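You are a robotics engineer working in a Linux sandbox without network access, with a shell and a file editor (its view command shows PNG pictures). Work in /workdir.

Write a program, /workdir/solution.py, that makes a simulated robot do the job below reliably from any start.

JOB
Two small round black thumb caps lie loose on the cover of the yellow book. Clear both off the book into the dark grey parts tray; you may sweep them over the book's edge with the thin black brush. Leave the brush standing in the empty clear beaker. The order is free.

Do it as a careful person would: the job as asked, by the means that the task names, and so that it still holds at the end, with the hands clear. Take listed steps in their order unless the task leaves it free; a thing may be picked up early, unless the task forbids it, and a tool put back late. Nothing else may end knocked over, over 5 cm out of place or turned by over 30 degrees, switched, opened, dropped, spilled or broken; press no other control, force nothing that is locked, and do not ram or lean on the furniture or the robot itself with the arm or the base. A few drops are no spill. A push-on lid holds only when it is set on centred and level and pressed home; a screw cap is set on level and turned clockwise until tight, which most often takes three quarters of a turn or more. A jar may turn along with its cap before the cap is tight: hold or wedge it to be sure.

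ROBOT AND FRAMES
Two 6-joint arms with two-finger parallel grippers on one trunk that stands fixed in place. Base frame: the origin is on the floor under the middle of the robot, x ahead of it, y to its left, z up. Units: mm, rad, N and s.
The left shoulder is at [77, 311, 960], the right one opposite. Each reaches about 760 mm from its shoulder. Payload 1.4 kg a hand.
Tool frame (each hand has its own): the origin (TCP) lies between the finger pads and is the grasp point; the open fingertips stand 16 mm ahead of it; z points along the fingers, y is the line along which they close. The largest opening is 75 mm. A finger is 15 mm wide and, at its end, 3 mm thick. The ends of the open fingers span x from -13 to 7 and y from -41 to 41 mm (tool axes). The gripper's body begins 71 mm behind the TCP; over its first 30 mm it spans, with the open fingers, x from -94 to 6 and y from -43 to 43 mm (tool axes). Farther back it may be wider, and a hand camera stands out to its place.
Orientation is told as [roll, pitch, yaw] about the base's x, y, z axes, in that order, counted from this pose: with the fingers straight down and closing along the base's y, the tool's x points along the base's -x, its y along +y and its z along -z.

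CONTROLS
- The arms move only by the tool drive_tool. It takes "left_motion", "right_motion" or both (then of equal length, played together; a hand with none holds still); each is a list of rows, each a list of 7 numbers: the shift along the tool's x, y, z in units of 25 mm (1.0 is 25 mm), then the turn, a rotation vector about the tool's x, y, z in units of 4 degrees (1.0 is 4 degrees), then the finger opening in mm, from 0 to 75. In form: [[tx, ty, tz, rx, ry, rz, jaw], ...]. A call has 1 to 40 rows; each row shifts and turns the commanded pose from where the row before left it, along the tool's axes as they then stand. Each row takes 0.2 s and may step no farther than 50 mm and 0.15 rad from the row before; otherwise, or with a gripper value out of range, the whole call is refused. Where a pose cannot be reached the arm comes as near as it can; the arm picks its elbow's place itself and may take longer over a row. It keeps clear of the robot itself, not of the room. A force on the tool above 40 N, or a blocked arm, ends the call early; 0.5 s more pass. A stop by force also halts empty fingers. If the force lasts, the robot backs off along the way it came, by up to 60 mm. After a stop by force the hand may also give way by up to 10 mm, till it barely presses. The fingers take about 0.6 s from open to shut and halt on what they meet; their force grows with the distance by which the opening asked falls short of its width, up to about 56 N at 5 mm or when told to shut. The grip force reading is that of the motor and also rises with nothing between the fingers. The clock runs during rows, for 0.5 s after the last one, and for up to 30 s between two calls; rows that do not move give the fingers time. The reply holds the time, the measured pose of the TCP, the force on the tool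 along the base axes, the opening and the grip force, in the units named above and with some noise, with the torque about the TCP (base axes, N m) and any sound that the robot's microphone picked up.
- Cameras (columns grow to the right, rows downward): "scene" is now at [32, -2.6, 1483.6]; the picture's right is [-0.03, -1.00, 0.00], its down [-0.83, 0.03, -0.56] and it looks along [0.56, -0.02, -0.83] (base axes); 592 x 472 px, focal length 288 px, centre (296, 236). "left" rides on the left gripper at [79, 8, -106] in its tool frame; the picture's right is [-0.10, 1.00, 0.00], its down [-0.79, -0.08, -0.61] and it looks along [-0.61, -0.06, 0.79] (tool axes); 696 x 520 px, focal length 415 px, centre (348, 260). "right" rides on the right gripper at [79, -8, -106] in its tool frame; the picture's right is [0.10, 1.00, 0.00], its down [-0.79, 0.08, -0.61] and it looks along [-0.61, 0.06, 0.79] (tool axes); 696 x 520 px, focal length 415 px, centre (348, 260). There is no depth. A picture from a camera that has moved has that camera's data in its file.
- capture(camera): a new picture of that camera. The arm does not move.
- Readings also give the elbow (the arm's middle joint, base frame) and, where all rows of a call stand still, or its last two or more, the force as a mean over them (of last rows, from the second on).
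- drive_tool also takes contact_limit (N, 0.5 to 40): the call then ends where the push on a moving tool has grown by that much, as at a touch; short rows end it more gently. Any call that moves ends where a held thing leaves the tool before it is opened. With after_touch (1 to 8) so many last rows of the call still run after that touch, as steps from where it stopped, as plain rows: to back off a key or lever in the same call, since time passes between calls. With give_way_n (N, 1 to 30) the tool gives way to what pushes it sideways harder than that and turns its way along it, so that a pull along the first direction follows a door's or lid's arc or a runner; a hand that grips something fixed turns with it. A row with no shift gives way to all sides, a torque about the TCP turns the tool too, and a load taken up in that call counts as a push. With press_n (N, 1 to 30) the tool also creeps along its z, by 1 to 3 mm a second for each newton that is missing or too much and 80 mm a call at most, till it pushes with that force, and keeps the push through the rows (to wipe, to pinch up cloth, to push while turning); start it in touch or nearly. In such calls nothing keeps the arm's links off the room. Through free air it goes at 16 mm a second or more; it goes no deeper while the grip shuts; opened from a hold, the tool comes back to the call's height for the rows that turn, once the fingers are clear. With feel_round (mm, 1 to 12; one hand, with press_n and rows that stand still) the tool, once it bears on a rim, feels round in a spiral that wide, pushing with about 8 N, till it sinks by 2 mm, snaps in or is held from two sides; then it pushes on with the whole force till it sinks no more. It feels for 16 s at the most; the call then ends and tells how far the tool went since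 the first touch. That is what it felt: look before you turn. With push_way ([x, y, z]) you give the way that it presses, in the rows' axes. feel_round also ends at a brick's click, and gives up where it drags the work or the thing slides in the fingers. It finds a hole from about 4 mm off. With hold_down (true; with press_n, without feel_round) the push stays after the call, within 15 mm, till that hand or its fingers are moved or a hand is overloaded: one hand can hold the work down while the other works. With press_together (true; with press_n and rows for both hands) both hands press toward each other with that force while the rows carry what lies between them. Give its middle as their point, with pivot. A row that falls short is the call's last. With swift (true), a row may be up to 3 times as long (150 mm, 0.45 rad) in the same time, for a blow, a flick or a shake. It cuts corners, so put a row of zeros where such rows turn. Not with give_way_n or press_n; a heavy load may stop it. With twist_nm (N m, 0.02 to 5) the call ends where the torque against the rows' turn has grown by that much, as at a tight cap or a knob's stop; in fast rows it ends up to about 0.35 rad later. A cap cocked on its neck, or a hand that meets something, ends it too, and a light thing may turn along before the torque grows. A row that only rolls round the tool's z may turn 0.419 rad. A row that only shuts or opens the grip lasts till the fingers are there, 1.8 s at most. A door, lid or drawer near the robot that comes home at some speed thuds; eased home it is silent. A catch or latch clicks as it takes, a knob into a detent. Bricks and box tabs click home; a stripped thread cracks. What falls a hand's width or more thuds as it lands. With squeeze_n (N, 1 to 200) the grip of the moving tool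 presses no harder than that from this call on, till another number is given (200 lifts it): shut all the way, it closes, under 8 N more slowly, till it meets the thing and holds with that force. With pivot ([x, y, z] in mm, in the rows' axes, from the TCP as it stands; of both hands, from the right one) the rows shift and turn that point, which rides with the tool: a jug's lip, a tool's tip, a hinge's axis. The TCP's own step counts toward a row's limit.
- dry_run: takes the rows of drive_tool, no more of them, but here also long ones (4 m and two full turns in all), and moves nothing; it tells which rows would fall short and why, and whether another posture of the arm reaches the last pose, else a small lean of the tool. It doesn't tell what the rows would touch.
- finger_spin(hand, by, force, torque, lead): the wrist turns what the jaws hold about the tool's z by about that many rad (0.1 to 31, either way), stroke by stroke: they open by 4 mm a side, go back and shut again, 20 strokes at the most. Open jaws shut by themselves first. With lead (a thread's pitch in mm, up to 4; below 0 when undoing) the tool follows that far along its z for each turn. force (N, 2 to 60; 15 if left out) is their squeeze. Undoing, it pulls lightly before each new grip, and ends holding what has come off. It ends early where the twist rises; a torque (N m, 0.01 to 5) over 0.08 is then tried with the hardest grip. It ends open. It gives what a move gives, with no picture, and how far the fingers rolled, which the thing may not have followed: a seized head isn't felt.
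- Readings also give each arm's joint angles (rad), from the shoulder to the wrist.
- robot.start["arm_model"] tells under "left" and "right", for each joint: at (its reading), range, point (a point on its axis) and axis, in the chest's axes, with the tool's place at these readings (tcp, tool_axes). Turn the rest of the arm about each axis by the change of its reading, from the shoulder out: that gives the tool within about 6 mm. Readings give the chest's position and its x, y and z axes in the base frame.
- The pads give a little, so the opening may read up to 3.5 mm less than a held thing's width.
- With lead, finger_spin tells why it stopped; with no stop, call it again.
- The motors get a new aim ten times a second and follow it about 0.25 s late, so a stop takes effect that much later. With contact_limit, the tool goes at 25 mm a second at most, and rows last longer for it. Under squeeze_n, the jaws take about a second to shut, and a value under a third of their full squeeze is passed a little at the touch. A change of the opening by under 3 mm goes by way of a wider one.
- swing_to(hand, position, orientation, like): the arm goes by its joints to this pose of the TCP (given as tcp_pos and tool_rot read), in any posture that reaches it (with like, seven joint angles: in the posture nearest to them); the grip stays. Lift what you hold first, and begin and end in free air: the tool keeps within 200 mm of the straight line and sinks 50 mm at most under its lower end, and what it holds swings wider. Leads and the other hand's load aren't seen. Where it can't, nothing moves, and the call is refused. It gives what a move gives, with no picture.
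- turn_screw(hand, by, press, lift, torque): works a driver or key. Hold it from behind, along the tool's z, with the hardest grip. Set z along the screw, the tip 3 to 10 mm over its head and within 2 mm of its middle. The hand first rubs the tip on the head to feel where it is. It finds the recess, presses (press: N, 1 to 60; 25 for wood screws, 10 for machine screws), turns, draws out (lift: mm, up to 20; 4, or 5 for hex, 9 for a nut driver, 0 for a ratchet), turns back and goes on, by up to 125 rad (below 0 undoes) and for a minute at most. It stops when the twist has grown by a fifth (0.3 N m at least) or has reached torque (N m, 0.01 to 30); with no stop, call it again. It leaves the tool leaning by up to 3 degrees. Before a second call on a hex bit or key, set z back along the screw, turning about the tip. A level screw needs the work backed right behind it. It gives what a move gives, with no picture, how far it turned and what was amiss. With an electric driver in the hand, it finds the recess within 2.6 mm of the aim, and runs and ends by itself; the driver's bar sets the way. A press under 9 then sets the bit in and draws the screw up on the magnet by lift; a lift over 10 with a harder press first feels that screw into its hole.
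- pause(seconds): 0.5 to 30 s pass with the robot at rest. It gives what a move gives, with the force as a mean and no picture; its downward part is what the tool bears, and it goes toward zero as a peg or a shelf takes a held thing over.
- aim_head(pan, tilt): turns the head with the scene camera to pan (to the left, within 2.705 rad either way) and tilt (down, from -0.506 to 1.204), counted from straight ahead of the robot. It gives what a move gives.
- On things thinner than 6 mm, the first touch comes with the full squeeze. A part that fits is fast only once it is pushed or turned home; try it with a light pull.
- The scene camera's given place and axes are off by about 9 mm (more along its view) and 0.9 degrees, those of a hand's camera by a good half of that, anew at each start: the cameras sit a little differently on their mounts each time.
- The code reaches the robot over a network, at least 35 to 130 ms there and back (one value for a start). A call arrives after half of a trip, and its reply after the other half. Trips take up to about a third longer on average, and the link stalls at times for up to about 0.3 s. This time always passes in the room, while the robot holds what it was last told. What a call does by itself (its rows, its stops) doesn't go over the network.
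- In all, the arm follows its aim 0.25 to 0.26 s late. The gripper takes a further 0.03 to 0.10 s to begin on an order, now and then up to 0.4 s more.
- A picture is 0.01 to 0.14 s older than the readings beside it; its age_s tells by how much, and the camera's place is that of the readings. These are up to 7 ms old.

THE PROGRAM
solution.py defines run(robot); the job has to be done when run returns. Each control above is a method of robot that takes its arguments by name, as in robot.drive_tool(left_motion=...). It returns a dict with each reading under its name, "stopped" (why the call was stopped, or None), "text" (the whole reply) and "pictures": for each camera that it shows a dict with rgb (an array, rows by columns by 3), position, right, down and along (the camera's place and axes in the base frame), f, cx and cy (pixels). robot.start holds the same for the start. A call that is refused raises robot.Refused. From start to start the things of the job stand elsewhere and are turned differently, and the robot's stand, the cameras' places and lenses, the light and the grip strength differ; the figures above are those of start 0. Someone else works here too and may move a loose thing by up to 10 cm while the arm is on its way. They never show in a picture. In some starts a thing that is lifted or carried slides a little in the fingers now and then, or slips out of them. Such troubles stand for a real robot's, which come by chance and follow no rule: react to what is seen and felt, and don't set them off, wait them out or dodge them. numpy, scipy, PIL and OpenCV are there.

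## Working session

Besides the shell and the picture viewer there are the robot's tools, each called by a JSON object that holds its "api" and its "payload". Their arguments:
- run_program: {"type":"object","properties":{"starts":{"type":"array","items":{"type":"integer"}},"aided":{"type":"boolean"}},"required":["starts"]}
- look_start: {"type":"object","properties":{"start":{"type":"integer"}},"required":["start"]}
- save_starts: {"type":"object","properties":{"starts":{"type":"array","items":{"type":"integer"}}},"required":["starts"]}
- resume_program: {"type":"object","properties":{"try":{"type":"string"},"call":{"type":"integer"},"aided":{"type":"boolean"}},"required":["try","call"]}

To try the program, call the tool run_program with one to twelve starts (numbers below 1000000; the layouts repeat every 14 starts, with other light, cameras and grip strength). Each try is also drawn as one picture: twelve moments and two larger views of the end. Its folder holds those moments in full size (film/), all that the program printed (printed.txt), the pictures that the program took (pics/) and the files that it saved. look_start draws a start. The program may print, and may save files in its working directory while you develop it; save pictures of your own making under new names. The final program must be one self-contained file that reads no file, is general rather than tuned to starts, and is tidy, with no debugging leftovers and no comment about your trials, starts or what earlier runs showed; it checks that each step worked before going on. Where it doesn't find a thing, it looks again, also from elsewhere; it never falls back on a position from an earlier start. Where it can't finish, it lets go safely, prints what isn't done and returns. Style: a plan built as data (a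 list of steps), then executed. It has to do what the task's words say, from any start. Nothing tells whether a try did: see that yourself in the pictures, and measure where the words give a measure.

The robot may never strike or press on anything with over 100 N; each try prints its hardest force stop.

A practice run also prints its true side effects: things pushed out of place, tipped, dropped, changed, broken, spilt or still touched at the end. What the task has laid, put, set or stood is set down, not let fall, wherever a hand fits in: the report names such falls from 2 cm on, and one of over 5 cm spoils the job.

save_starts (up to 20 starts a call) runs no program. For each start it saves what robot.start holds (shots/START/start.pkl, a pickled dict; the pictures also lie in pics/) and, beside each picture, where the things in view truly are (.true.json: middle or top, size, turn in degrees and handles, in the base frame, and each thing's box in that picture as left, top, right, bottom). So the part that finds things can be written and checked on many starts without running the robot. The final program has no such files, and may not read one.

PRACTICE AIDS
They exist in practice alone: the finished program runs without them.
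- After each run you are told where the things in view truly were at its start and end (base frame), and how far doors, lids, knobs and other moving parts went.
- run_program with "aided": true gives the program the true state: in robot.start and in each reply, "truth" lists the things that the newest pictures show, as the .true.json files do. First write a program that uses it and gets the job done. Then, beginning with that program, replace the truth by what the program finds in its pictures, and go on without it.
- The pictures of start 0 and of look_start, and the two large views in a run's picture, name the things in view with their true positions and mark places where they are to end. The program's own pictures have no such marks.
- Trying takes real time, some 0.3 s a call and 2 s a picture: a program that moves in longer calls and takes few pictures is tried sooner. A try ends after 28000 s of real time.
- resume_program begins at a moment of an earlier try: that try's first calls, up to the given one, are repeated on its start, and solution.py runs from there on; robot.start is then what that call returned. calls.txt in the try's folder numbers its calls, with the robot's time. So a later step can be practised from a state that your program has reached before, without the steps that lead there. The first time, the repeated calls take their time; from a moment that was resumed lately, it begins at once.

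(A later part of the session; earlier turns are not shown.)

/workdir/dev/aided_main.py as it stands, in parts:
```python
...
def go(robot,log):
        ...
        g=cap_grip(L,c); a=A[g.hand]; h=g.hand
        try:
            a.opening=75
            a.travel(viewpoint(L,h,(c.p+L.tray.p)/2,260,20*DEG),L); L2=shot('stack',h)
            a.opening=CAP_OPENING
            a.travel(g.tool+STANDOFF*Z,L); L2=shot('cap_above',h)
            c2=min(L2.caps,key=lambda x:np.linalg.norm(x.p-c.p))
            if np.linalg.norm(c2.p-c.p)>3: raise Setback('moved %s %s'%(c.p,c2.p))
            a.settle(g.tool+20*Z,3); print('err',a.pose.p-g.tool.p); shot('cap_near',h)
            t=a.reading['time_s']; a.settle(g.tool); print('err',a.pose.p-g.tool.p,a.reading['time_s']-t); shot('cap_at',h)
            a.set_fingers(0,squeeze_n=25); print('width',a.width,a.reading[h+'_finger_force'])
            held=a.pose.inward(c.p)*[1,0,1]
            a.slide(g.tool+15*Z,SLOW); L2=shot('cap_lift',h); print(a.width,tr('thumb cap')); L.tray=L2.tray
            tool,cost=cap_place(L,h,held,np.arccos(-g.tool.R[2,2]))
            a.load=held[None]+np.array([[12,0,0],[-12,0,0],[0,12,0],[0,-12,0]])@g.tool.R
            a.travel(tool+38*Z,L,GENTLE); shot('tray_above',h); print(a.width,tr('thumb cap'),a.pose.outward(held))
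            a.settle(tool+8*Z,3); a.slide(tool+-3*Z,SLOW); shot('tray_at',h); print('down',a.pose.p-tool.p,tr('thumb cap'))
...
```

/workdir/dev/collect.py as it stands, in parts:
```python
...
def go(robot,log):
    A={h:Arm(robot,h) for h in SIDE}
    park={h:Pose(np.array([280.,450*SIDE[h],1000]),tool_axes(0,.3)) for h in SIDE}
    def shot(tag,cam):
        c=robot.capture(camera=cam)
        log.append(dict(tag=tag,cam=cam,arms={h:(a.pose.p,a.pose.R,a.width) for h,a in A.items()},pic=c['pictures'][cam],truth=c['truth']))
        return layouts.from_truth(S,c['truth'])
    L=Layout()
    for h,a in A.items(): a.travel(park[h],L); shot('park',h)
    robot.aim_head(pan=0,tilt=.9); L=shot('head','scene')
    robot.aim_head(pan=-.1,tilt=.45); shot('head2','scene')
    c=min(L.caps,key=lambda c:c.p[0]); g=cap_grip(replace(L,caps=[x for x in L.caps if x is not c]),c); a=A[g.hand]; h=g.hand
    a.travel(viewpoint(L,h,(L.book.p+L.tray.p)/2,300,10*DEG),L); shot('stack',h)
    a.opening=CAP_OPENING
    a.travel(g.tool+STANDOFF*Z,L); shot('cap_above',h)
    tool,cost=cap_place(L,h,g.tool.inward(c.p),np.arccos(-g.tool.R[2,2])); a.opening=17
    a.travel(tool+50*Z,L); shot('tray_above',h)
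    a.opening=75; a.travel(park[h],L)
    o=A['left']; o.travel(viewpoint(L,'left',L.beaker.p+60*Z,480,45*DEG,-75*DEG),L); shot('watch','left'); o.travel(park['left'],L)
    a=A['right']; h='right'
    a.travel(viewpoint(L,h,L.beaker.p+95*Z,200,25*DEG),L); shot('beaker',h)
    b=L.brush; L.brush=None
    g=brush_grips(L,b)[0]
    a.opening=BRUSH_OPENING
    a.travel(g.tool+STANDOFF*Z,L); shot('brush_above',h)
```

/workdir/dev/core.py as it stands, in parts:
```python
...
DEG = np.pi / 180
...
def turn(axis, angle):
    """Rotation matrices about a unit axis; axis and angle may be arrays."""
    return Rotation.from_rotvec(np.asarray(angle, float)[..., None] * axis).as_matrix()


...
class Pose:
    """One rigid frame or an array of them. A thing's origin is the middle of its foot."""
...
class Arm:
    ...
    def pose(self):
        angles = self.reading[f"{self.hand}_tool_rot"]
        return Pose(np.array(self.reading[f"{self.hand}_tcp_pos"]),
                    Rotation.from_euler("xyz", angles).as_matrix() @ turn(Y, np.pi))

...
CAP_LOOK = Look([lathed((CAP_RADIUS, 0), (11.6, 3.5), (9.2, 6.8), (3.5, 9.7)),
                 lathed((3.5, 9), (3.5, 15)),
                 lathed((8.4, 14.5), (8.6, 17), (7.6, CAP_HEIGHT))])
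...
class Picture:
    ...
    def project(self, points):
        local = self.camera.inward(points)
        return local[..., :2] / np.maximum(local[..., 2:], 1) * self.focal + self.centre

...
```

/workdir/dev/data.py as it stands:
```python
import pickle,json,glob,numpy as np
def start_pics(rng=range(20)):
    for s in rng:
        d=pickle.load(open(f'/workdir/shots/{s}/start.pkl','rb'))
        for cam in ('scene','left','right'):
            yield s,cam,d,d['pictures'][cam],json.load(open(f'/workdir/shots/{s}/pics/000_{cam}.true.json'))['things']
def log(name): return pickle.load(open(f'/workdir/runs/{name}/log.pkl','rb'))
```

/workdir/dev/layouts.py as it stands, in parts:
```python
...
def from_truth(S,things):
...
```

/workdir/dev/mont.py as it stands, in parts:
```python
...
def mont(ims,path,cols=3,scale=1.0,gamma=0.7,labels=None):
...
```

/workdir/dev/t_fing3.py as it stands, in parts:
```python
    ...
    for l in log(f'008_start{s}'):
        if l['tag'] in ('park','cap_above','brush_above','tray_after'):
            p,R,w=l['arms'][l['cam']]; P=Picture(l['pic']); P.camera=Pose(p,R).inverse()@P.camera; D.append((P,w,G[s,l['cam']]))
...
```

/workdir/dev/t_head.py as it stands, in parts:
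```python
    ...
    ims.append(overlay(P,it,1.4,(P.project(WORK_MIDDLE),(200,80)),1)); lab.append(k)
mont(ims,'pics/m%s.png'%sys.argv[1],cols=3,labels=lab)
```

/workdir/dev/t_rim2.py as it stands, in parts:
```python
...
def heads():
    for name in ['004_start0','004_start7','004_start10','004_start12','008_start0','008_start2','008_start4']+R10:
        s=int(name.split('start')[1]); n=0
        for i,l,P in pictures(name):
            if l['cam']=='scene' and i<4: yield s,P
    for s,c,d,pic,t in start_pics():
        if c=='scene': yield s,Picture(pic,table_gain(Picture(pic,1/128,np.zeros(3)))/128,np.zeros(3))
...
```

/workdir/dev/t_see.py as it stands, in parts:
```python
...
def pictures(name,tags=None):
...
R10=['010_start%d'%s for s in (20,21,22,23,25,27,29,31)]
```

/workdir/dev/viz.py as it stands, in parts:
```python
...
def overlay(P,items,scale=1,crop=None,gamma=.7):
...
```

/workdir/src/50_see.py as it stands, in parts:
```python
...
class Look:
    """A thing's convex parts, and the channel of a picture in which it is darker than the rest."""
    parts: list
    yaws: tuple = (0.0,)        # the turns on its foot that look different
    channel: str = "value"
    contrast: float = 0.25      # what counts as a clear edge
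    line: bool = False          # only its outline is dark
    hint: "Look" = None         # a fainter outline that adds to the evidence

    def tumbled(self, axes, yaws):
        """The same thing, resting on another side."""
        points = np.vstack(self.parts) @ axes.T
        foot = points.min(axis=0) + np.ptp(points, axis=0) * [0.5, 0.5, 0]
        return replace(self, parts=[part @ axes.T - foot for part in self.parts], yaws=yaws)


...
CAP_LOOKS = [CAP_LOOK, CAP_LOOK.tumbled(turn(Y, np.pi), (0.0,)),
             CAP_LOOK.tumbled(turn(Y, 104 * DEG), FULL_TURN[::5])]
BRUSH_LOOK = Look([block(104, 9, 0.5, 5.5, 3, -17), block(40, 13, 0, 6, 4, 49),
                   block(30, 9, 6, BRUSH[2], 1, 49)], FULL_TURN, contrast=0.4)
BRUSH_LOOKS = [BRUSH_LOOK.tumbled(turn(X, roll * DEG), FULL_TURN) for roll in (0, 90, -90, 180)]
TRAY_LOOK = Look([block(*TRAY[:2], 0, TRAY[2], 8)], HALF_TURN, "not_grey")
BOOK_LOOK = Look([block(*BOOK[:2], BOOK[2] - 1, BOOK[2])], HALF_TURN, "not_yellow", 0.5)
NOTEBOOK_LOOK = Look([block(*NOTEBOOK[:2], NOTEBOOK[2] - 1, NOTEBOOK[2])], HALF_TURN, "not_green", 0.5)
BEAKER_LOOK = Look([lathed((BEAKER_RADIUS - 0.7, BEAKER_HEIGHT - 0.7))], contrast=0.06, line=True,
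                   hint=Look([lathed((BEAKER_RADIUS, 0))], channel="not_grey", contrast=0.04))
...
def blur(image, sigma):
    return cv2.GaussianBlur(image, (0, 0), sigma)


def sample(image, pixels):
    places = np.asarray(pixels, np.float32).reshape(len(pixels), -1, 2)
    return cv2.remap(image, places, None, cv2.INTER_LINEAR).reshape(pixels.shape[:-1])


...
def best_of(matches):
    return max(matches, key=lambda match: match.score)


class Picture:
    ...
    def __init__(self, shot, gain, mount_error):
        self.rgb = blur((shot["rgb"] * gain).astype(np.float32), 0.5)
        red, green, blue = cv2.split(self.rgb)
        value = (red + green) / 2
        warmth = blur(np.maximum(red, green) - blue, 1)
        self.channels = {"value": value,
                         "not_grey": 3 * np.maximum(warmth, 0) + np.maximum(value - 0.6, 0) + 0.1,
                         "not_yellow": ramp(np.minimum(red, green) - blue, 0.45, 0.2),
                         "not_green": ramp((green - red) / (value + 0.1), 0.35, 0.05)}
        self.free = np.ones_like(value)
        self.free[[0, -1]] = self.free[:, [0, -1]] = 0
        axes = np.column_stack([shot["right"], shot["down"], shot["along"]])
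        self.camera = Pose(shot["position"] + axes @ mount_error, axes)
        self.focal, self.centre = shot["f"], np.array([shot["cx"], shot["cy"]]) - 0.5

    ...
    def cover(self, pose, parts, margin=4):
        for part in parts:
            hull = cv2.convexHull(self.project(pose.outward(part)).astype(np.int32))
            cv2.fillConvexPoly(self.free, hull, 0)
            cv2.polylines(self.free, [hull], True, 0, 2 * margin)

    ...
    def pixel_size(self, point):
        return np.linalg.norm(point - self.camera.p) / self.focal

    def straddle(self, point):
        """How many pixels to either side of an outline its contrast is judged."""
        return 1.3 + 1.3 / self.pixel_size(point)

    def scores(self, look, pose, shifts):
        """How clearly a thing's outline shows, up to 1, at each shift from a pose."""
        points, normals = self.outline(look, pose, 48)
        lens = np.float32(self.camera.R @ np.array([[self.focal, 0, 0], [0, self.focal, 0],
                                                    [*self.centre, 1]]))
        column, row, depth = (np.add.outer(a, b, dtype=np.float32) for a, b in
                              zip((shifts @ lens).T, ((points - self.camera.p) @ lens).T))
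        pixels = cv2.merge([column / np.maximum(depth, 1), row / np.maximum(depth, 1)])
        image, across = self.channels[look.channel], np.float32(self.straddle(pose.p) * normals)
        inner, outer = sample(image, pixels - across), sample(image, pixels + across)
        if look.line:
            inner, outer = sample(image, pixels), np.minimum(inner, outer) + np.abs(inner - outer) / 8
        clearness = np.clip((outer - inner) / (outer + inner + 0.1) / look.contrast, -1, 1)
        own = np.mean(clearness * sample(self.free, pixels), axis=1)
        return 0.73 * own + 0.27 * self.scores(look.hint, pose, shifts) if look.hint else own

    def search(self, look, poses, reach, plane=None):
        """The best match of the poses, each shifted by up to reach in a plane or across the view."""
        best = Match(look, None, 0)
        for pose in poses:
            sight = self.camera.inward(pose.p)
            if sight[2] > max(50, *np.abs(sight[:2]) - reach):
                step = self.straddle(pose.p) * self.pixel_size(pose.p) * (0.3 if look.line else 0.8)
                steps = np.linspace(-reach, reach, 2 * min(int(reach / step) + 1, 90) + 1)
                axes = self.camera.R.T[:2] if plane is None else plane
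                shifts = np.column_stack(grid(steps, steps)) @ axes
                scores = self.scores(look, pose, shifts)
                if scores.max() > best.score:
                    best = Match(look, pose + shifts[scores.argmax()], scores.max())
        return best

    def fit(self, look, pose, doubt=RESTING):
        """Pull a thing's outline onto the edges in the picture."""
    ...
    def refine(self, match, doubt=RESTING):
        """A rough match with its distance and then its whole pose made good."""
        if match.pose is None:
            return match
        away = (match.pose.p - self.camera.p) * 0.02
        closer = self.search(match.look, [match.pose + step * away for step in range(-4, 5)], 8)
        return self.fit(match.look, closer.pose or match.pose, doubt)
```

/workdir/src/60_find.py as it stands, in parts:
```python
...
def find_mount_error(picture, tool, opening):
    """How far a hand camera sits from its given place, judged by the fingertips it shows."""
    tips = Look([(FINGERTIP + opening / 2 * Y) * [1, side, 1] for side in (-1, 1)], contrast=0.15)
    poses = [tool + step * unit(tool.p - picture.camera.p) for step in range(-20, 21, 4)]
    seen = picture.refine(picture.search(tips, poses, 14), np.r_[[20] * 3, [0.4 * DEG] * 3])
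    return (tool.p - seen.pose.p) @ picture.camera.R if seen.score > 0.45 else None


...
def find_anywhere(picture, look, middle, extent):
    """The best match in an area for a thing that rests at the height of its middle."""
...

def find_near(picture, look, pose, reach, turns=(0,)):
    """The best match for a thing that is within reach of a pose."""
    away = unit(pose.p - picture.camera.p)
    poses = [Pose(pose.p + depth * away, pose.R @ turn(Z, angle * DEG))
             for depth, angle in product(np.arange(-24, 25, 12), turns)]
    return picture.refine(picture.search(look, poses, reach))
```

View /workdir/pics/m0.png

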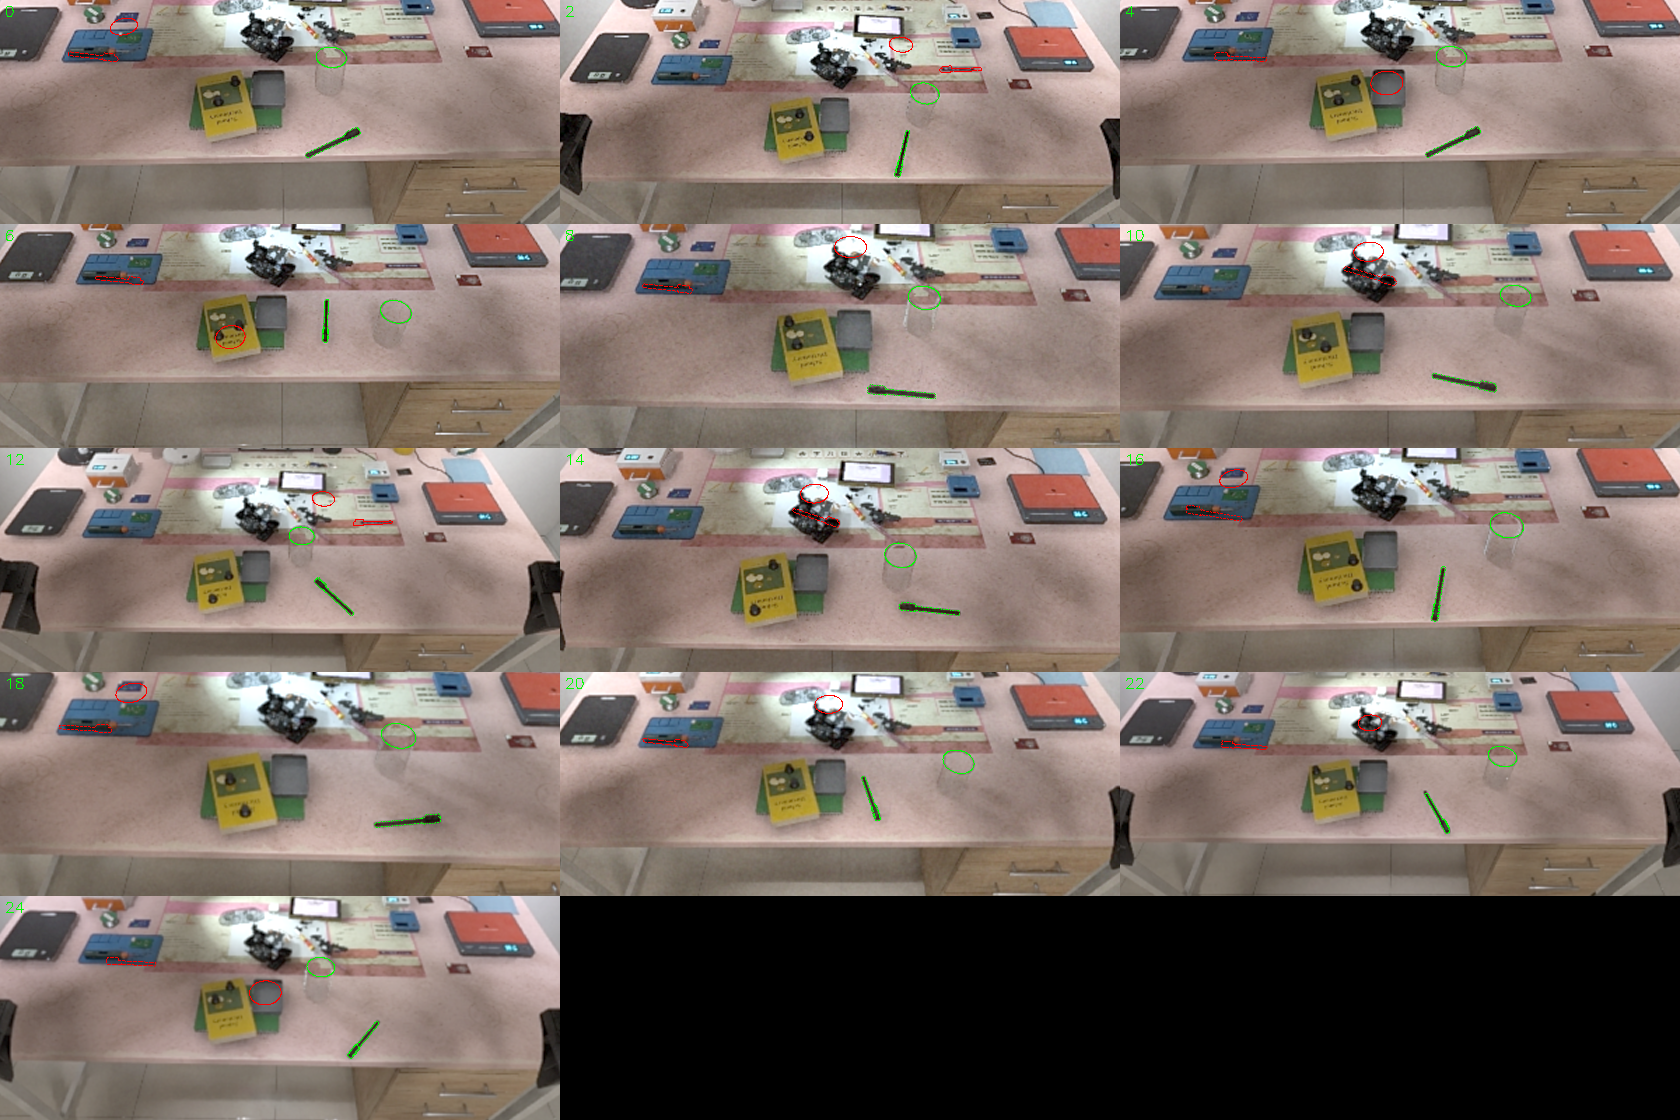

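```bash
cd /workdir && ./py - <<'E'
s=open('src/50_see.py').read()
s=s.replace('''        return self.fit(match.look, closer.pose or match.pose, doubt)
''','''        closer = best_of([closer, match])
        fitted = self.fit(match.look, closer.pose, doubt)
        return fitted if fitted.score > closer.score - 0.1 else closer
''')
open('src/50_see.py','w').write(s)
s=open('src/60_find.py').read()
a=s.index('def find_near')
s=s[:a]+'''def find_near(picture, look, pose, reach, yaws=(0.0,)):
    """The best match for a thing within reach of a pose, turned by one of the yaws."""
    away = 0.08 * (pose.p - picture.camera.p)
    count = round(reach / np.linalg.norm(away))
    poses = [Pose(pose.p + step * away, pose.R @ turn(Z, yaw))
             for step, yaw in product(range(-count, count + 1), yaws)]
    return picture.refine(picture.search(look, poses, reach))


def find_caps(picture, find):
    """Matches for up to two caps, however they lie; find gives the best match for a look."""
    caps = []
    for look in CAP_LOOKS:
        while len(caps) < 2 and (match := find(look)).score > 0.7:
            picture.cover(match.pose, look.parts, 1)
            caps.append(match)
    return caps


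'''
open('src/60_find.py','w').write(s)
E
cat > dev/t_hand.py <<'E'
from t_see import *
ims=[];lab=[]; tags=sys.argv[1].split(',')
def tilt(m): return np.arccos(min(1,m.pose.R[2,2]))/DEG
for name in R10+['008_start0','008_start2','008_start4']:
  for i,l,P in pictures(name,tags):
    s=int(name.split('start')[1]); L=layouts.from_truth(S,l['truth']); tag=l['tag']; it=[]; o=f'{s:2d} {tag:10s}'; t=time.time()
    def rep(nm,m,T):
        global o
        if m.pose is None: o+=f' |{nm} none'; return
        o+=f' |{nm} %.2f %s %.0f'%(m.score,(m.pose.p-T.p).round(),tilt(m)); it.append((m.look,m.pose,(0,255,0) if nm!='x' else (255,0,0)))
    near=lambda m:min(L.caps,key=lambda c:np.linalg.norm(c.p-m.pose.p))
    if tag in('stack','tray_above','tray_after'):
        m=find_near(P,TRAY_LOOK,L.tray,45,np.array([-5,0,5])*DEG); rep('tray',m,L.tray); c=L.tray.p
    if tag in('stack','tray_after'):
        d=L.tray.p-m.pose.p; P.camera=P.camera+d; it[-1]=(m.look,m.pose+d,it[-1][2])
        mid=(L.book.p+L.tray.p)/2
        f=lambda look:best_of([find_anywhere(P,look,L.book.p+22*Z,(110,110)),find_anywhere(P,look,L.tray.p,(60,60))])
        for m in find_caps(P,f): rep('cap%d'%[m.look is k for k in CAP_LOOKS].index(True),m,near(m))
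        m=best_of([f(k) for k in CAP_LOOKS]); rep('x',m,near(m))
    if tag in('cap_above','cap_near'):
        c=min(L.caps,key=lambda c:np.linalg.norm(c.p-P.tool.p))
        f=lambda look:find_near(P,look,c,55,look.yaws)
        for m in find_caps(P,f): rep('cap%d'%[m.look is k for k in CAP_LOOKS].index(True),m,near(m))
        m=best_of([f(k) for k in CAP_LOOKS]); rep('x',m,near(m))
    if tag in('beaker','watch','watch0'):
        m=find_near(P,BEAKER_LOOK,L.beaker,50); rep('beaker',m,L.beaker); P.cover(m.pose,m.look.parts,4); rep('x',find_near(P,BEAKER_LOOK,L.beaker,110),L.beaker)
    if tag in('brush','brush_above'):
        for k,lk in enumerate(BRUSH_LOOKS[:2]):
          for e in (0,180):
            m=find_near(P,lk,L.brush,40,(np.array([-6,-3,0,3,6])+e)*DEG); rep('x' if k or e else 'brush',m,L.brush)
        it=it[:1]
    print(o,'%.1fs'%(time.time()-t),flush=True)
    ims.append(overlay(P,it,1,None,1)[150:]); lab.append(f'{s} {tag}')
mont(ims,'pics/m%s.png'%sys.argv[2],cols=4,scale=.65,labels=lab)
E
./mk; (./py dev/t_hand.py stack,tray_after 0 > /tmp/a0 & ./py dev/t_hand.py cap_above,cap_near 1 > /tmp/a1; wait); cat /tmp/a0 /tmp/a1
```

```text
20 stack      |tray 0.97 [ 12. -12.  -5.] 4 |cap0 0.97 [-12.   9.   6.] 1 |cap0 0.99 [-13.   9.   9.] 1 |x 0.76 [104. -68.  16.] 0 1.1s
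21 stack      |tray 0.96 [11. -4. -6.] 4 |cap0 1.00 [-11.   4.   9.] 1 |x 0.69 [ 93. -90. -21.] 0 1.8s
22 stack      |tray 0.91 [  9. -15.  -0.] 4 |cap0 1.00 [-6.  5.  6.] 0 |x 0.62 [  44. -125.  -25.] 0 1.4s
23 stack      |tray 0.96 [  6.   4. -11.] 2 |cap0 1.00 [-8. -7.  6.] 1 |cap0 1.00 [ -8. -10.   9.] 0 |x 0.73 [ 88. -29. -24.] 1 0.7s
25 stack      |tray 0.98 [  1.  -6. -11.] 1 |cap0 0.97 [-1. -3.  4.] 1 |cap0 0.93 [-2. -1.  9.] 1 |x 0.71 [  86. -150.  -31.] 0 1.0s
27 stack      |tray 0.85 [-1. 18. 15.] 1 |cap0 0.95 [ 1. -7.  5.] 1 |cap0 0.85 [ 2. -5.  2.] 1 |x 0.65 [ 63. -64. -37.] 0 0.8s
29 stack      |tray 0.91 [  7.  -3. -13.] 3 |cap0 1.00 [-21.   8.  12.] 1 |cap0 0.93 [-14.   7.  13.] 1 |x 0.69 [105. -41.   8.] 0 0.7s
31 stack      |tray 0.83 [  6. -17.  19.] 1 |cap0 1.00 [-5.  4. -4.] 2 |cap0 0.97 [-4.  3. -8.] 2 |x 0.70 [  44. -131.  -29.] 0 0.8s
 0 stack      |tray 0.81 [ 2. -9.  6.] 2 |cap0 0.95 [-3.  1.  2.] 0 |cap0 0.93 [-10.   4.   6.] 0 |x 0.70 [ 48. -38.   4.] 0 1.0s
 0 stack      |tray 0.88 [ 37. -28.  -9.] 0 |cap0 1.00 [  6. -11.  17.] 0 |cap0 1.00 [-36.  23.  16.] 0 |x 0.75 [ 36. -60.   3.] 0 0.8s
 0 tray_after |tray 0.53 [ 1. -5.  9.] 1 |cap0 0.99 [-1. -2. -0.] 1 |cap0 0.83 [ 7. -1. -4.] 0 |x 0.72 [60. 32. -1.] 0 1.2s
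 0 stack      |tray 0.80 [ 2. -8.  6.] 2 |cap0 1.00 [ 2. -2. -2.] 0 |cap0 0.93 [-5.  4.  4.] 0 |x 0.81 [ 54. -41.   0.] 0 1.0s
 0 tray_after |tray 0.87 [ 2. -6.  9.] 2 |cap2 0.76 [42.  6. 22.] 0 |x 0.64 [ 7. 29. 21.] 1 2.7s
 2 stack      |tray 0.88 [ 12. -12. -22.] 5 |cap0 0.95 [-13.  17.  19.] 0 |cap0 0.96 [-13.  17.  22.] 1 |x 0.81 [125. -66.  -2.] 0 0.8s
 2 tray_after |tray 0.41 [ 2. 10. 15.] 0 |cap0 0.70 [ 18. -67. -24.] 0 |cap0 0.70 [ -13. -102.   -1.] 0 |x 0.65 [ 65. -80. -25.] 0 1.0s
 2 stack      |tray 0.84 [ -0.  -0. -11.] 1 |cap0 0.97 [1. 2. 5.] 1 |cap0 0.93 [-1.  5. 12.] 0 |x 0.86 [ 74. -87. -11.] 0 0.8s
 2 tray_after |tray 0.51 [ 7.  5. -6.] 1 |cap0 0.97 [ 1. -1.  4.] 3 |cap0 0.70 [ 53. -79.  -1.] 1 |x 0.70 [ 59. -59.   0.] 0 1.0s
 2 stack      |tray 0.90 [ 14. -13. -23.] 4 |cap0 0.98 [-12.  15.  17.] 1 |cap0 0.90 [-14.  18.  23.] 1 |x 0.77 [ 65. -75.   0.] 0 0.8s
 2 tray_after |tray 0.52 [10.  6. -5.] 1 |cap0 1.00 [-3. -1.  4.] 3 |cap0 0.79 [ 13. -65.  -4.] 0 |x 0.69 [ 30. -93.   0.] 0 1.1s
 2 stack      |tray 0.90 [ 11. -11. -21.] 4 |cap0 0.98 [-10.  13.  15.] 1 |cap0 0.96 [-11.  16.  20.] 1 |x 0.74 [ 73. -82.  -2.] 0 1.0s
 2 tray_after |tray 0.40 [23.  0.  2.] 1 |cap0 1.00 [-15.   5.  -4.] 2 |cap0 0.79 [ 47. -59.   3.] 1 |x 0.68 [  3. -21.   0.] 0 1.3s
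 4 stack      |tray 0.98 [ 3. -2. -4.] 3 |cap0 0.93 [-5.  1. -8.] 1 |cap0 0.99 [-5. -2. -4.] 1 |x 0.68 [  50. -116.  -32.] 0 0.9s
 4 tray_after |tray 0.49 [ 9. -2. -6.] 3 |cap0 0.92 [-5.  2. -7.] 2 |cap0 0.78 [ 3.  1. -5.] 0 |x 0.68 [14. 89. -6.] 0 1.3s
 4 stack      |tray 0.83 [ 27. -21. -33.] 0 |cap0 0.98 [-30.  27.  26.] 1 |cap0 1.00 [-33.  26.  29.] 1 |x 0.69 [65. 23. 14.] 0 0.8s
 4 tray_after |tray 0.67 [ 3.  4. -5.] 2 |cap0 0.86 [-3. -0.  3.] 1 |x 0.69 [-0. 32. 25.] 0 1.7s
20 cap_above  |cap0 0.97 [1. 1. 2.] 1 |cap0 0.97 [2. 0. 0.] 1 |x 0.82 [ 20. -10.  42.] 0 1.3s
21 cap_above  |cap0 0.98 [-5. -0.  2.] 1 |cap0 0.96 [2. 2. 2.] 1 |x 0.77 [  4. -23.  59.] 0 1.1s
22 cap_above  |cap0 0.98 [ 1. -1.  6.] 1 |cap0 0.85 [-9.  3. 17.] 0 |x 0.70 [-6. -3. 89.] 1 1.5s
23 cap_above  |cap0 1.00 [ 3. -2. -5.] 1 |cap0 0.83 [ 1. -7. -1.] 0 |x 0.76 [-16. -13.   5.] 0 1.3s
25 cap_above  |cap0 1.00 [-1. -3. -3.] 1 |cap0 0.93 [-10. -12.  -4.] 1 |x 0.61 [-3.  5. 47.] 0 1.2s
27 cap_above  |cap0 0.87 [-6. 12. 18.] 1 |cap0 0.91 [-5. 14. 14.] 0 |x 0.55 [-17.   1.  22.] 0 1.2s
29 cap_above  |cap0 0.94 [-7.  2. -1.] 2 |cap0 0.76 [11.  4. 40.] 0 |x 0.64 [-30.  13.  78.] 0 1.3s
31 cap_above  |cap0 0.94 [ 0. -1. 17.] 1 |cap1 0.70 [29. 39. 39.] 1 |x 0.72 [-4.  4. 53.] 1 1.2s
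 0 cap_above  |cap0 0.94 [ 8. -2.  4.] 0 |cap0 0.79 [  4. -57.  24.] 0 |x 0.80 [-18. -14.  24.] 0 1.6s
 0 cap_near   |cap0 0.91 [ 3. -1.  3.] 1 |cap2 0.75 [-19.   8.   7.] 0 |x 0.62 [ 4. 49.  3.] 0 3.0s
 0 cap_above  |cap0 0.85 [0. 2. 8.] 0 |cap0 0.73 [-16. -48.  27.] 0 |x 0.75 [ -2. -16.  20.] 0 1.4s
 0 cap_near   |cap0 0.81 [ 9. -5.  3.] 2 |cap1 0.70 [-9. -3.  7.] 0 |x 0.70 [-33.  10.   8.] 0 1.7s
 0 cap_above  |cap0 0.79 [1. 0. 7.] 1 |cap1 0.76 [ 31. -47.  19.] 0 |x 0.72 [39.  5. 24.] 0 1.3s
 0 cap_near   |cap0 0.81 [-0. -2.  4.] 1 |x 0.67 [ 2. 24. 29.] 1 3.2s
 2 cap_above  |cap0 0.91 [ 4.  7. -9.] 2 |cap0 0.89 [  4.   6. -12.] 2 |x 0.71 [-14.  16.  -3.] 0 1.2s
 2 cap_near   |cap0 1.00 [  7.   5. -10.] 1 |cap0 0.89 [ 23.  -7. -18.] 2 |x 0.74 [35. -7. 46.] 0 1.3s
 2 cap_above  |cap0 0.95 [ 4.  7. -9.] 1 |cap0 0.84 [-21.  15.  -4.] 1 |x 0.82 [ 24. -27.  11.] 0 1.2s
 2 cap_near   |cap0 0.85 [  8.   2. -11.] 1 |cap0 0.77 [-46. -34.  -6.] 1 |x 0.77 [34. -6. 32.] 0 1.3s
 2 cap_above  |cap0 0.76 [ 5.  7. -9.] 1 |cap0 0.75 [-11.  18.  23.] 0 |x 0.73 [ 17. -31.  14.] 1 1.2s
 2 cap_near   |cap0 0.94 [ 17.   2. -14.] 0 |cap0 0.71 [-5. 47. -8.] 1 |x 0.75 [-33.  19.  32.] 0 1.3s
 2 cap_above  |cap0 0.78 [  8.   7. -11.] 2 |cap0 0.71 [-17.  12.  -2.] 0 |x 0.88 [-24. -18.  12.] 0 1.3s
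 2 cap_near   |cap0 0.85 [ 13.   3. -12.] 1 |cap0 0.75 [-15.  48.  -5.] 1 |x 0.68 [ 16. -26.  -1.] 0 1.4s
 4 cap_above  |cap0 1.00 [ 4. -1. -5.] 2 |cap0 0.92 [ 5. -4. -3.] 2 |x 0.71 [ -5. -12.   5.] 0 1.6s
 4 cap_near   |cap0 0.90 [ 7. -1. -5.] 1 |cap0 0.83 [ 1. -3. -5.] 1 |x 0.65 [ 0. -6. -1.] 0 1.4s
 4 cap_above  |cap0 1.00 [-1.  2. -6.] 1 |cap0 0.82 [-10.   6.   3.] 0 |x 0.82 [ 37. -23.  27.] 0 1.0s
 4 cap_near   |cap0 0.99 [ 0. -0. -7.] 2 |cap1 0.73 [ 52. -33.   4.] 0 |x 0.69 [43. -9. 37.] 0 2.0s
```

View /workdir/pics/m0.png

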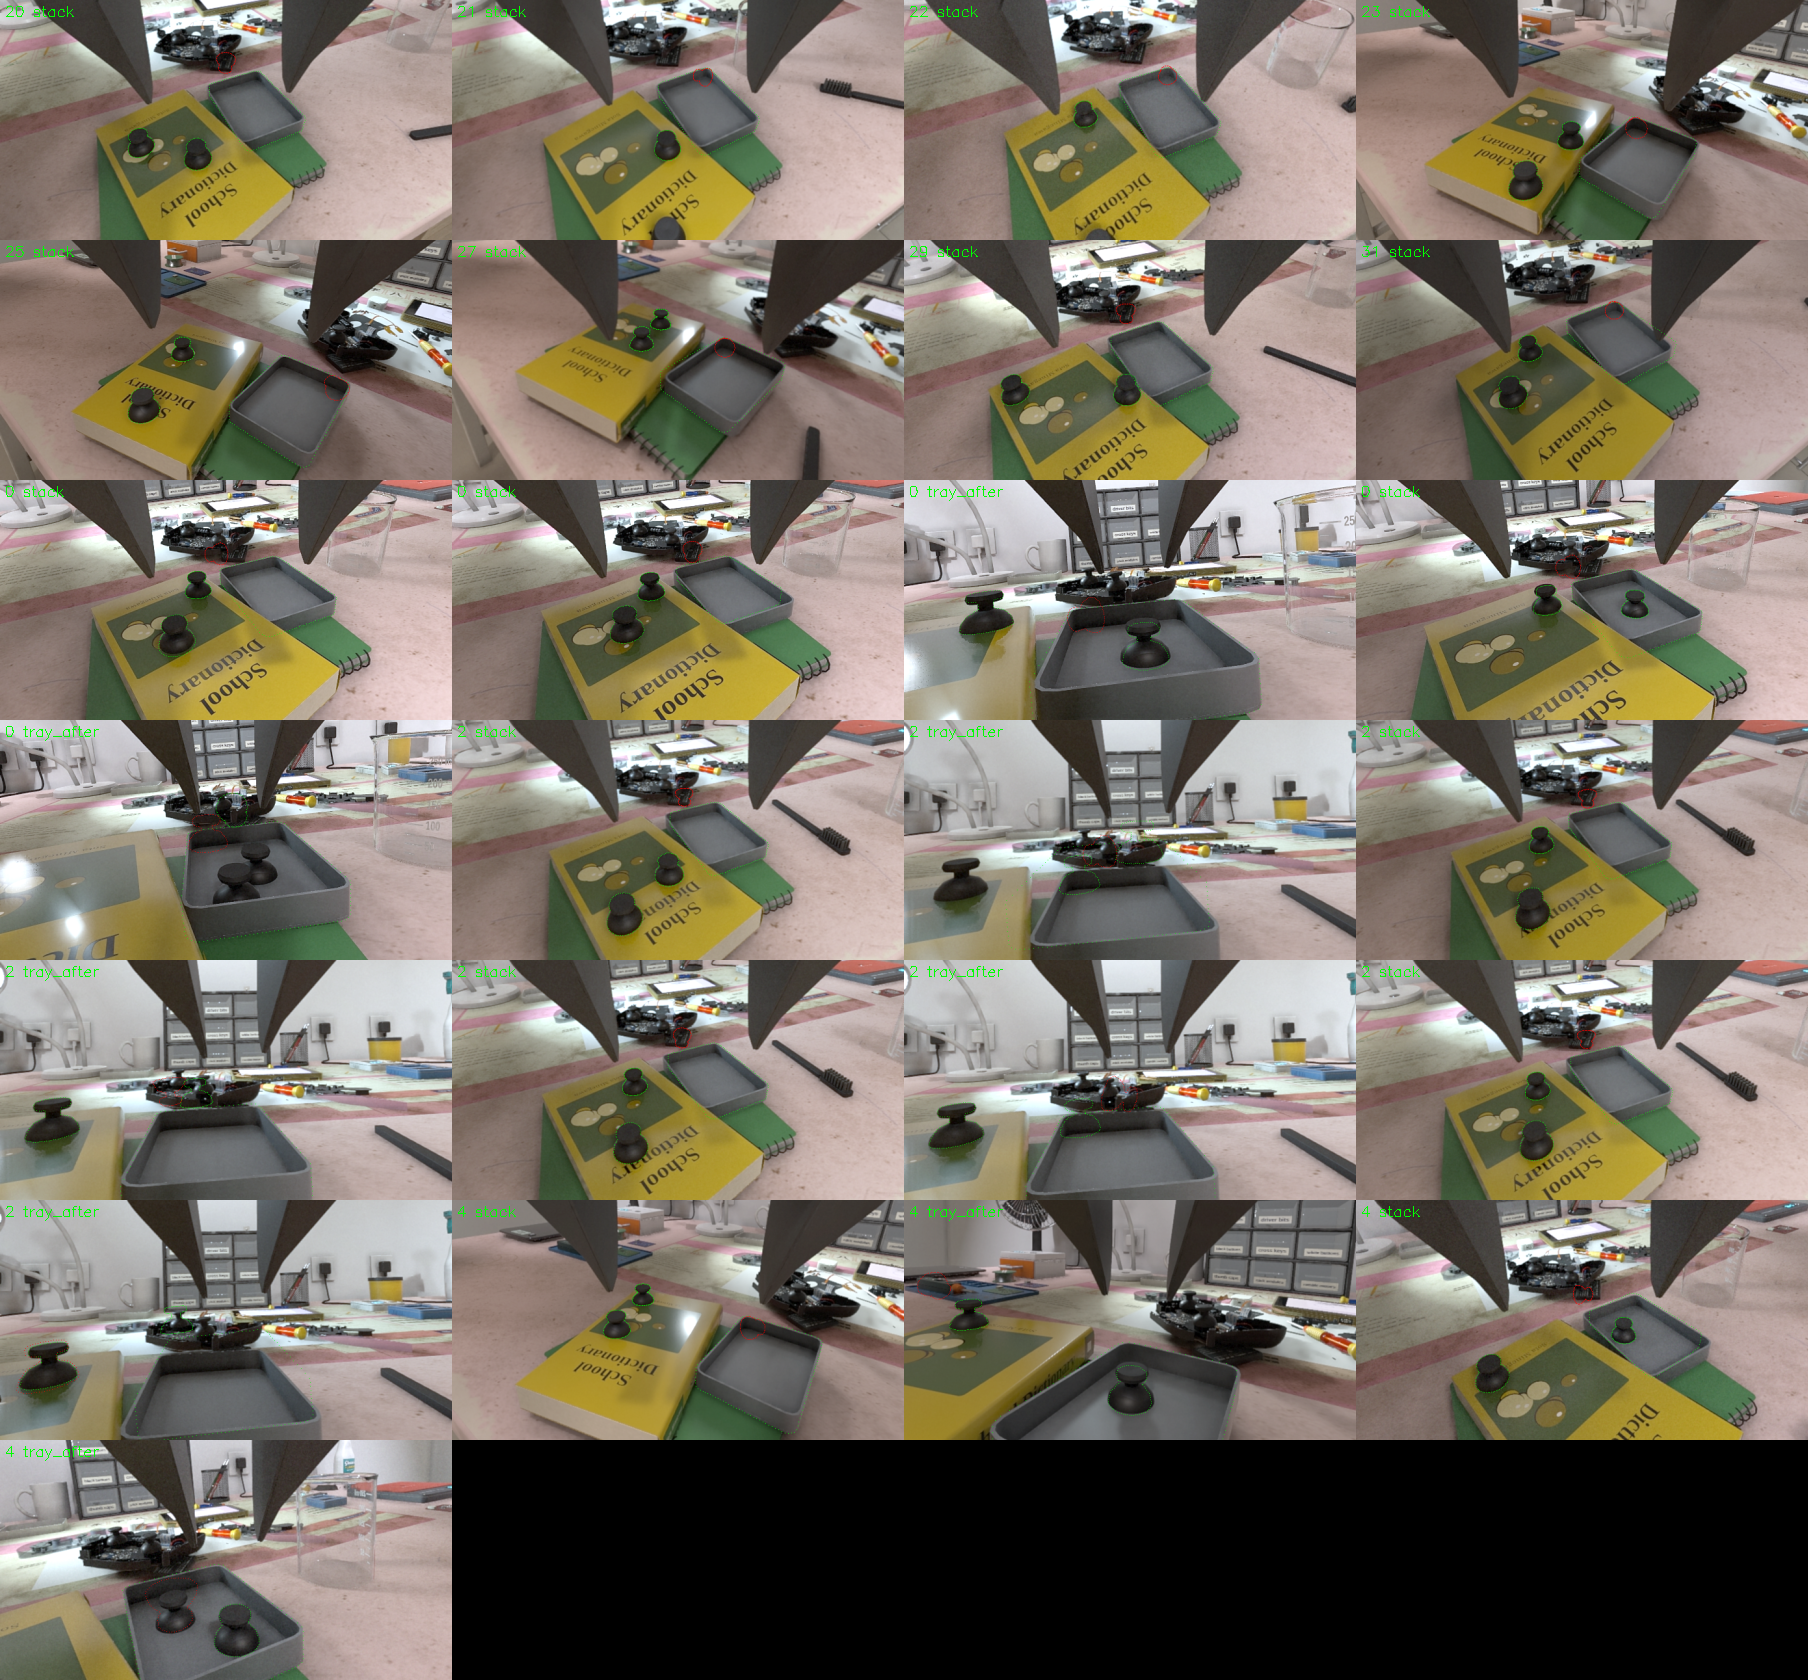

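```bash
cd /workdir && cp src/50_see.py /tmp/50_old.py && ./py - <<'E'
s=open('src/50_see.py').read()
a=s.index('        image, across = self.channels'); b=s.index('        own = np.mean')
s=s[:a]+'''        normals = np.float32(normals)
        if look.line:
            across = np.float32(1.3 + 1.3 / self.pixel_size(pose.p)) * normals
            inner, on, outer = (sample(self.channels[look.channel], pixels + side * across)
                                for side in (-1, 0, 1))
            beside = np.minimum(inner, outer) + np.abs(inner - outer) / 8
            clearness = np.clip((beside - on) / (beside + on + 0.1) / look.contrast, -1, 1)
        else:
            right, down = (sample(slope, pixels) for slope in self.slopes[look.channel])
            strength = cv2.magnitude(right, down) + 1e-6
            agreement = (right * normals[:, 0] + down * normals[:, 1]) / strength
            clearness = np.minimum(strength / look.contrast, 1) * cv2.pow(agreement, POW)
'''+s[b:]
s=s.replace('''        self.free = np.ones_like(value)
''','''        self.slopes = {name: np.gradient(np.log(blur(channel, SIG) + 0.1))[::-1]
                       for name, channel in self.channels.items()}
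        self.free = np.ones_like(value)
''')
a=s.index('    def straddle'); b=s.index('    def scores')
s=s[:a]+s[b:]
s=s.replace('step = self.straddle(pose.p) * self.pixel_size(pose.p) * (0.3 if look.line else 0.8)','step = (1 + self.pixel_size(pose.p)) * (0.4 if look.line else 1)')
s=s.replace('contrast: float = 0.25 ','contrast: float = CON ').replace('FULL_TURN, contrast=0.4)','FULL_TURN, contrast=0.12)').replace('"not_yellow", 0.5','"not_yellow", 0.2').replace('"not_green", 0.5','"not_green", 0.2')
s='import os\nPOW=int(os.environ.get("POW",9)); SIG=float(os.environ.get("SIG",1)); CON=float(os.environ.get("CON",.04))\n'+s
open('src/50_see.py','w').write(s)
s=open('src/60_find.py').read()
s=s.replace(', contrast=0.15)',')').replace('.score > 0.7:','.score > 0.55:')
s+='''def find_tray(picture, tray, reach):
    """The best match for the tray near its known pose; the book may hide a part of it."""
    free = picture.free
    picture.free = free * cv2.erode(picture.channels["not_yellow"], np.ones((9, 9)))
    match = find_near(picture, TRAY_LOOK, tray, reach, np.array([-5, 0, 5]) * DEG)
    picture.free = free
    return match


'''
open('src/60_find.py','w').write(s)
s=open('dev/t_hand.py').read()
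s=s.replace("find_near(P,TRAY_LOOK,L.tray,45,np.array([-5,0,5])*DEG)","find_tray(P,L.tray,45)")
s=s.replace("""o+=f' |{nm} %.2f %s %.0f'%(m.score,(m.pose.p-T.p).round(),tilt(m))""","""o+=f' |{nm} %.2f'%m.score+(' %.0f,%.0f,%.0f'%tuple(m.pose.p-T.p) if nm!='x' else '')""").replace("{tag:10s}","{tag}").replace("print(o,'%.1fs'%(time.time()-t)","print(o")
open('dev/t_hand.py','w').write(s)
E
./mk; (./py dev/t_hand.py stack,tray_after 0 > /tmp/a0 & ./py dev/t_hand.py cap_above,cap_near 1 > /tmp/a1; wait); cat /tmp/a0 /tmp/a1
```

```text
20 stack |tray 0.79 4,-5,3 |cap0 0.94 -5,2,1 |cap0 0.77 -3,1,-3 |x 0.55
21 stack |tray 0.75 5,1,1 |cap0 0.94 -5,-2,1 |x 0.45
22 stack |tray 0.70 20,-18,-6 |cap0 0.88 -16,9,10 |x 0.44
23 stack |tray 0.82 5,3,-10 |cap0 0.94 -7,-7,5 |cap0 0.86 -7,-9,8 |x 0.44
25 stack |tray 0.86 1,-6,-11 |cap0 0.79 -2,-1,9 |cap0 0.80 0,-1,2 |x 0.59
27 stack |tray 0.76 -1,15,14 |cap0 0.75 2,-2,4 |cap0 0.76 3,-1,2 |x 0.47
29 stack |tray 0.76 2,4,-9 |cap0 0.90 -12,1,3 |cap0 0.80 -6,-0,5 |x 0.50
31 stack |tray 0.61 19,-21,12 |cap0 0.90 -16,9,2 |cap0 0.83 -16,8,-2 |x 0.54
 0 stack |tray 0.67 1,-8,7 |cap0 0.84 -3,1,2 |cap0 0.85 -1,2,0 |x 0.41
 0 stack |tray 0.68 2,-8,7 |cap0 0.88 -3,1,2 |cap0 0.87 -1,3,0 |x 0.47
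 0 tray_after |tray 0.44 3,-5,9 |cap0 0.80 -3,-1,-1 |x 0.47
 0 stack |tray 0.69 1,-7,7 |cap0 0.83 -5,3,3 |cap0 0.81 -2,0,1 |x 0.44
 0 tray_after |tray 0.76 2,-6,9 |x 0.42
 2 stack |tray 0.69 0,-1,-12 |cap0 0.95 -1,6,12 |cap0 0.77 -2,5,8 |x 0.52
 2 tray_after |tray 0.44 9,6,-6 |cap0 0.78 0,-0,4 |x 0.44
 2 stack |tray 0.65 6,-6,-16 |cap0 0.86 -4,8,9 |cap0 0.73 -7,11,17 |x 0.45
 2 tray_after |tray 0.36 13,5,-6 |cap0 0.85 -5,-0,5 |x 0.45
 2 stack |tray 0.73 11,-10,-20 |cap0 0.85 -9,12,14 |cap0 0.78 -11,15,20 |x 0.44
 2 tray_after |tray 0.41 10,6,-5 |cap0 0.82 -2,-1,4 |x 0.49
 2 stack |tray 0.70 0,1,-10 |cap0 0.82 2,1,4 |cap0 0.87 0,4,9 |x 0.52
 2 tray_after |tray 0.37 13,6,-5 |cap0 0.85 -3,-1,4 |x 0.43
 4 stack |tray 0.89 3,-2,-4 |cap0 0.84 -3,2,-9 |cap0 0.82 -4,-2,-5 |x 0.54
 4 tray_after |tray 0.39 11,-2,-7 |cap0 0.75 -6,2,-6 |cap0 0.65 -1,0,-1 |x 0.37
 4 stack |tray 0.68 25,-18,-31 |cap0 0.91 -28,25,24 |cap0 0.91 -31,23,27 |x 0.43
 4 tray_after |tray 0.66 2,4,-5 |cap0 0.76 -2,-0,3 |x 0.46
20 cap_above |cap0 0.90 1,1,2 |cap0 0.81 2,0,0 |x 0.42
21 cap_above |cap0 0.87 -5,-0,2 |cap0 0.78 2,2,2 |x 0.50
22 cap_above |cap0 0.88 2,-2,5 |x 0.41
23 cap_above |cap0 0.88 3,-2,-5 |cap0 0.70 2,-6,-2 |x 0.42
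25 cap_above |cap0 0.79 -1,-3,-4 |cap0 0.76 -12,-14,-3 |x 0.36
27 cap_above |cap0 0.69 -6,12,18 |cap0 0.71 -5,13,15 |x 0.29
29 cap_above |cap0 0.87 -3,1,-4 |x 0.44
31 cap_above |cap0 0.73 0,-1,17 |x 0.36
 0 cap_above |cap0 0.66 1,1,7 |x 0.49
 0 cap_near |cap0 0.58 5,-2,3 |x 0.41
 0 cap_above |cap0 0.67 1,1,8 |x 0.49
 0 cap_near |cap0 0.71 9,-5,3 |cap0 0.65 9,-9,5 |x 0.43
 0 cap_above |cap0 0.60 0,0,8 |x 0.40
 0 cap_near |cap0 0.59 17,-10,0 |cap0 0.56 44,-21,33 |x 0.54
 2 cap_above |cap0 0.85 4,7,-8 |cap0 0.76 4,6,-12 |x 0.35
 2 cap_near |cap0 0.80 6,5,-10 |cap0 0.66 13,1,-14 |x 0.57
 2 cap_above |cap0 0.76 1,8,-7 |cap0 0.57 -25,16,-2 |x 0.43
 2 cap_near |cap0 0.60 7,3,-10 |x 0.52
 2 cap_above |cap0 0.64 3,8,-8 |x 0.43
 2 cap_near |x 0.52
 2 cap_above |cap0 0.64 5,7,-9 |x 0.43
 2 cap_near |cap0 0.74 10,5,-11 |x 0.47
 4 cap_above |cap0 0.86 5,-3,-3 |cap0 0.86 2,-3,-4 |x 0.42
 4 cap_near |cap0 0.77 7,-1,-5 |cap0 0.79 8,1,-7 |x 0.39
 4 cap_above |cap0 0.88 -1,2,-6 |x 0.42
 4 cap_near |cap0 0.85 0,-0,-7 |x 0.37
```

```bash
cd /workdir && cat > dev/t_zoom.py <<'E'
from t_see import *
ims=[];lab=[]
for name,tag,k in [('010_start20','cap_above',0),('010_start27','cap_above',0),('010_start31','cap_above',0),('008_start0','cap_above',0),('008_start0','cap_above',2),('008_start0','cap_near',0),('008_start2','cap_above',2),('008_start2','cap_near',2)]:
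    i,l,P=list(pictures(name,[tag]))[k]; L=layouts.from_truth(S,l['truth'])
    c=min(L.caps,key=lambda c:np.linalg.norm(c.p-P.tool.p)); m=find_near(P,CAP_LOOK,c,25)
    r=24/P.pixel_size(m.pose.p)
    ims.append(overlay(P,[(m.look,m.pose,(0,255,0))],200/r,(P.project(m.pose.p+9*Z),r),1)); lab.append(name+' %.2f'%m.score)
for name,tag,k in [('010_start22','stack',0),('008_start4','stack',1),('008_start2','tray_after',0),('010_start25','stack',0)]:
    i,l,P=list(pictures(name,[tag]))[k]; L=layouts.from_truth(S,l['truth'])
    m=find_tray(P,L.tray,45)
    r=72/P.pixel_size(m.pose.p)
    ims.append(overlay(P,[(m.look,m.pose,(0,255,0))],200/r,(P.project(m.pose.p+9*Z),r),1)); lab.append(name+' %.2f'%m.score)
mont(ims,'pics/m.png',cols=4,labels=lab,gamma=.6)
E
./py dev/t_zoom.py
```

```text
(no output)
```

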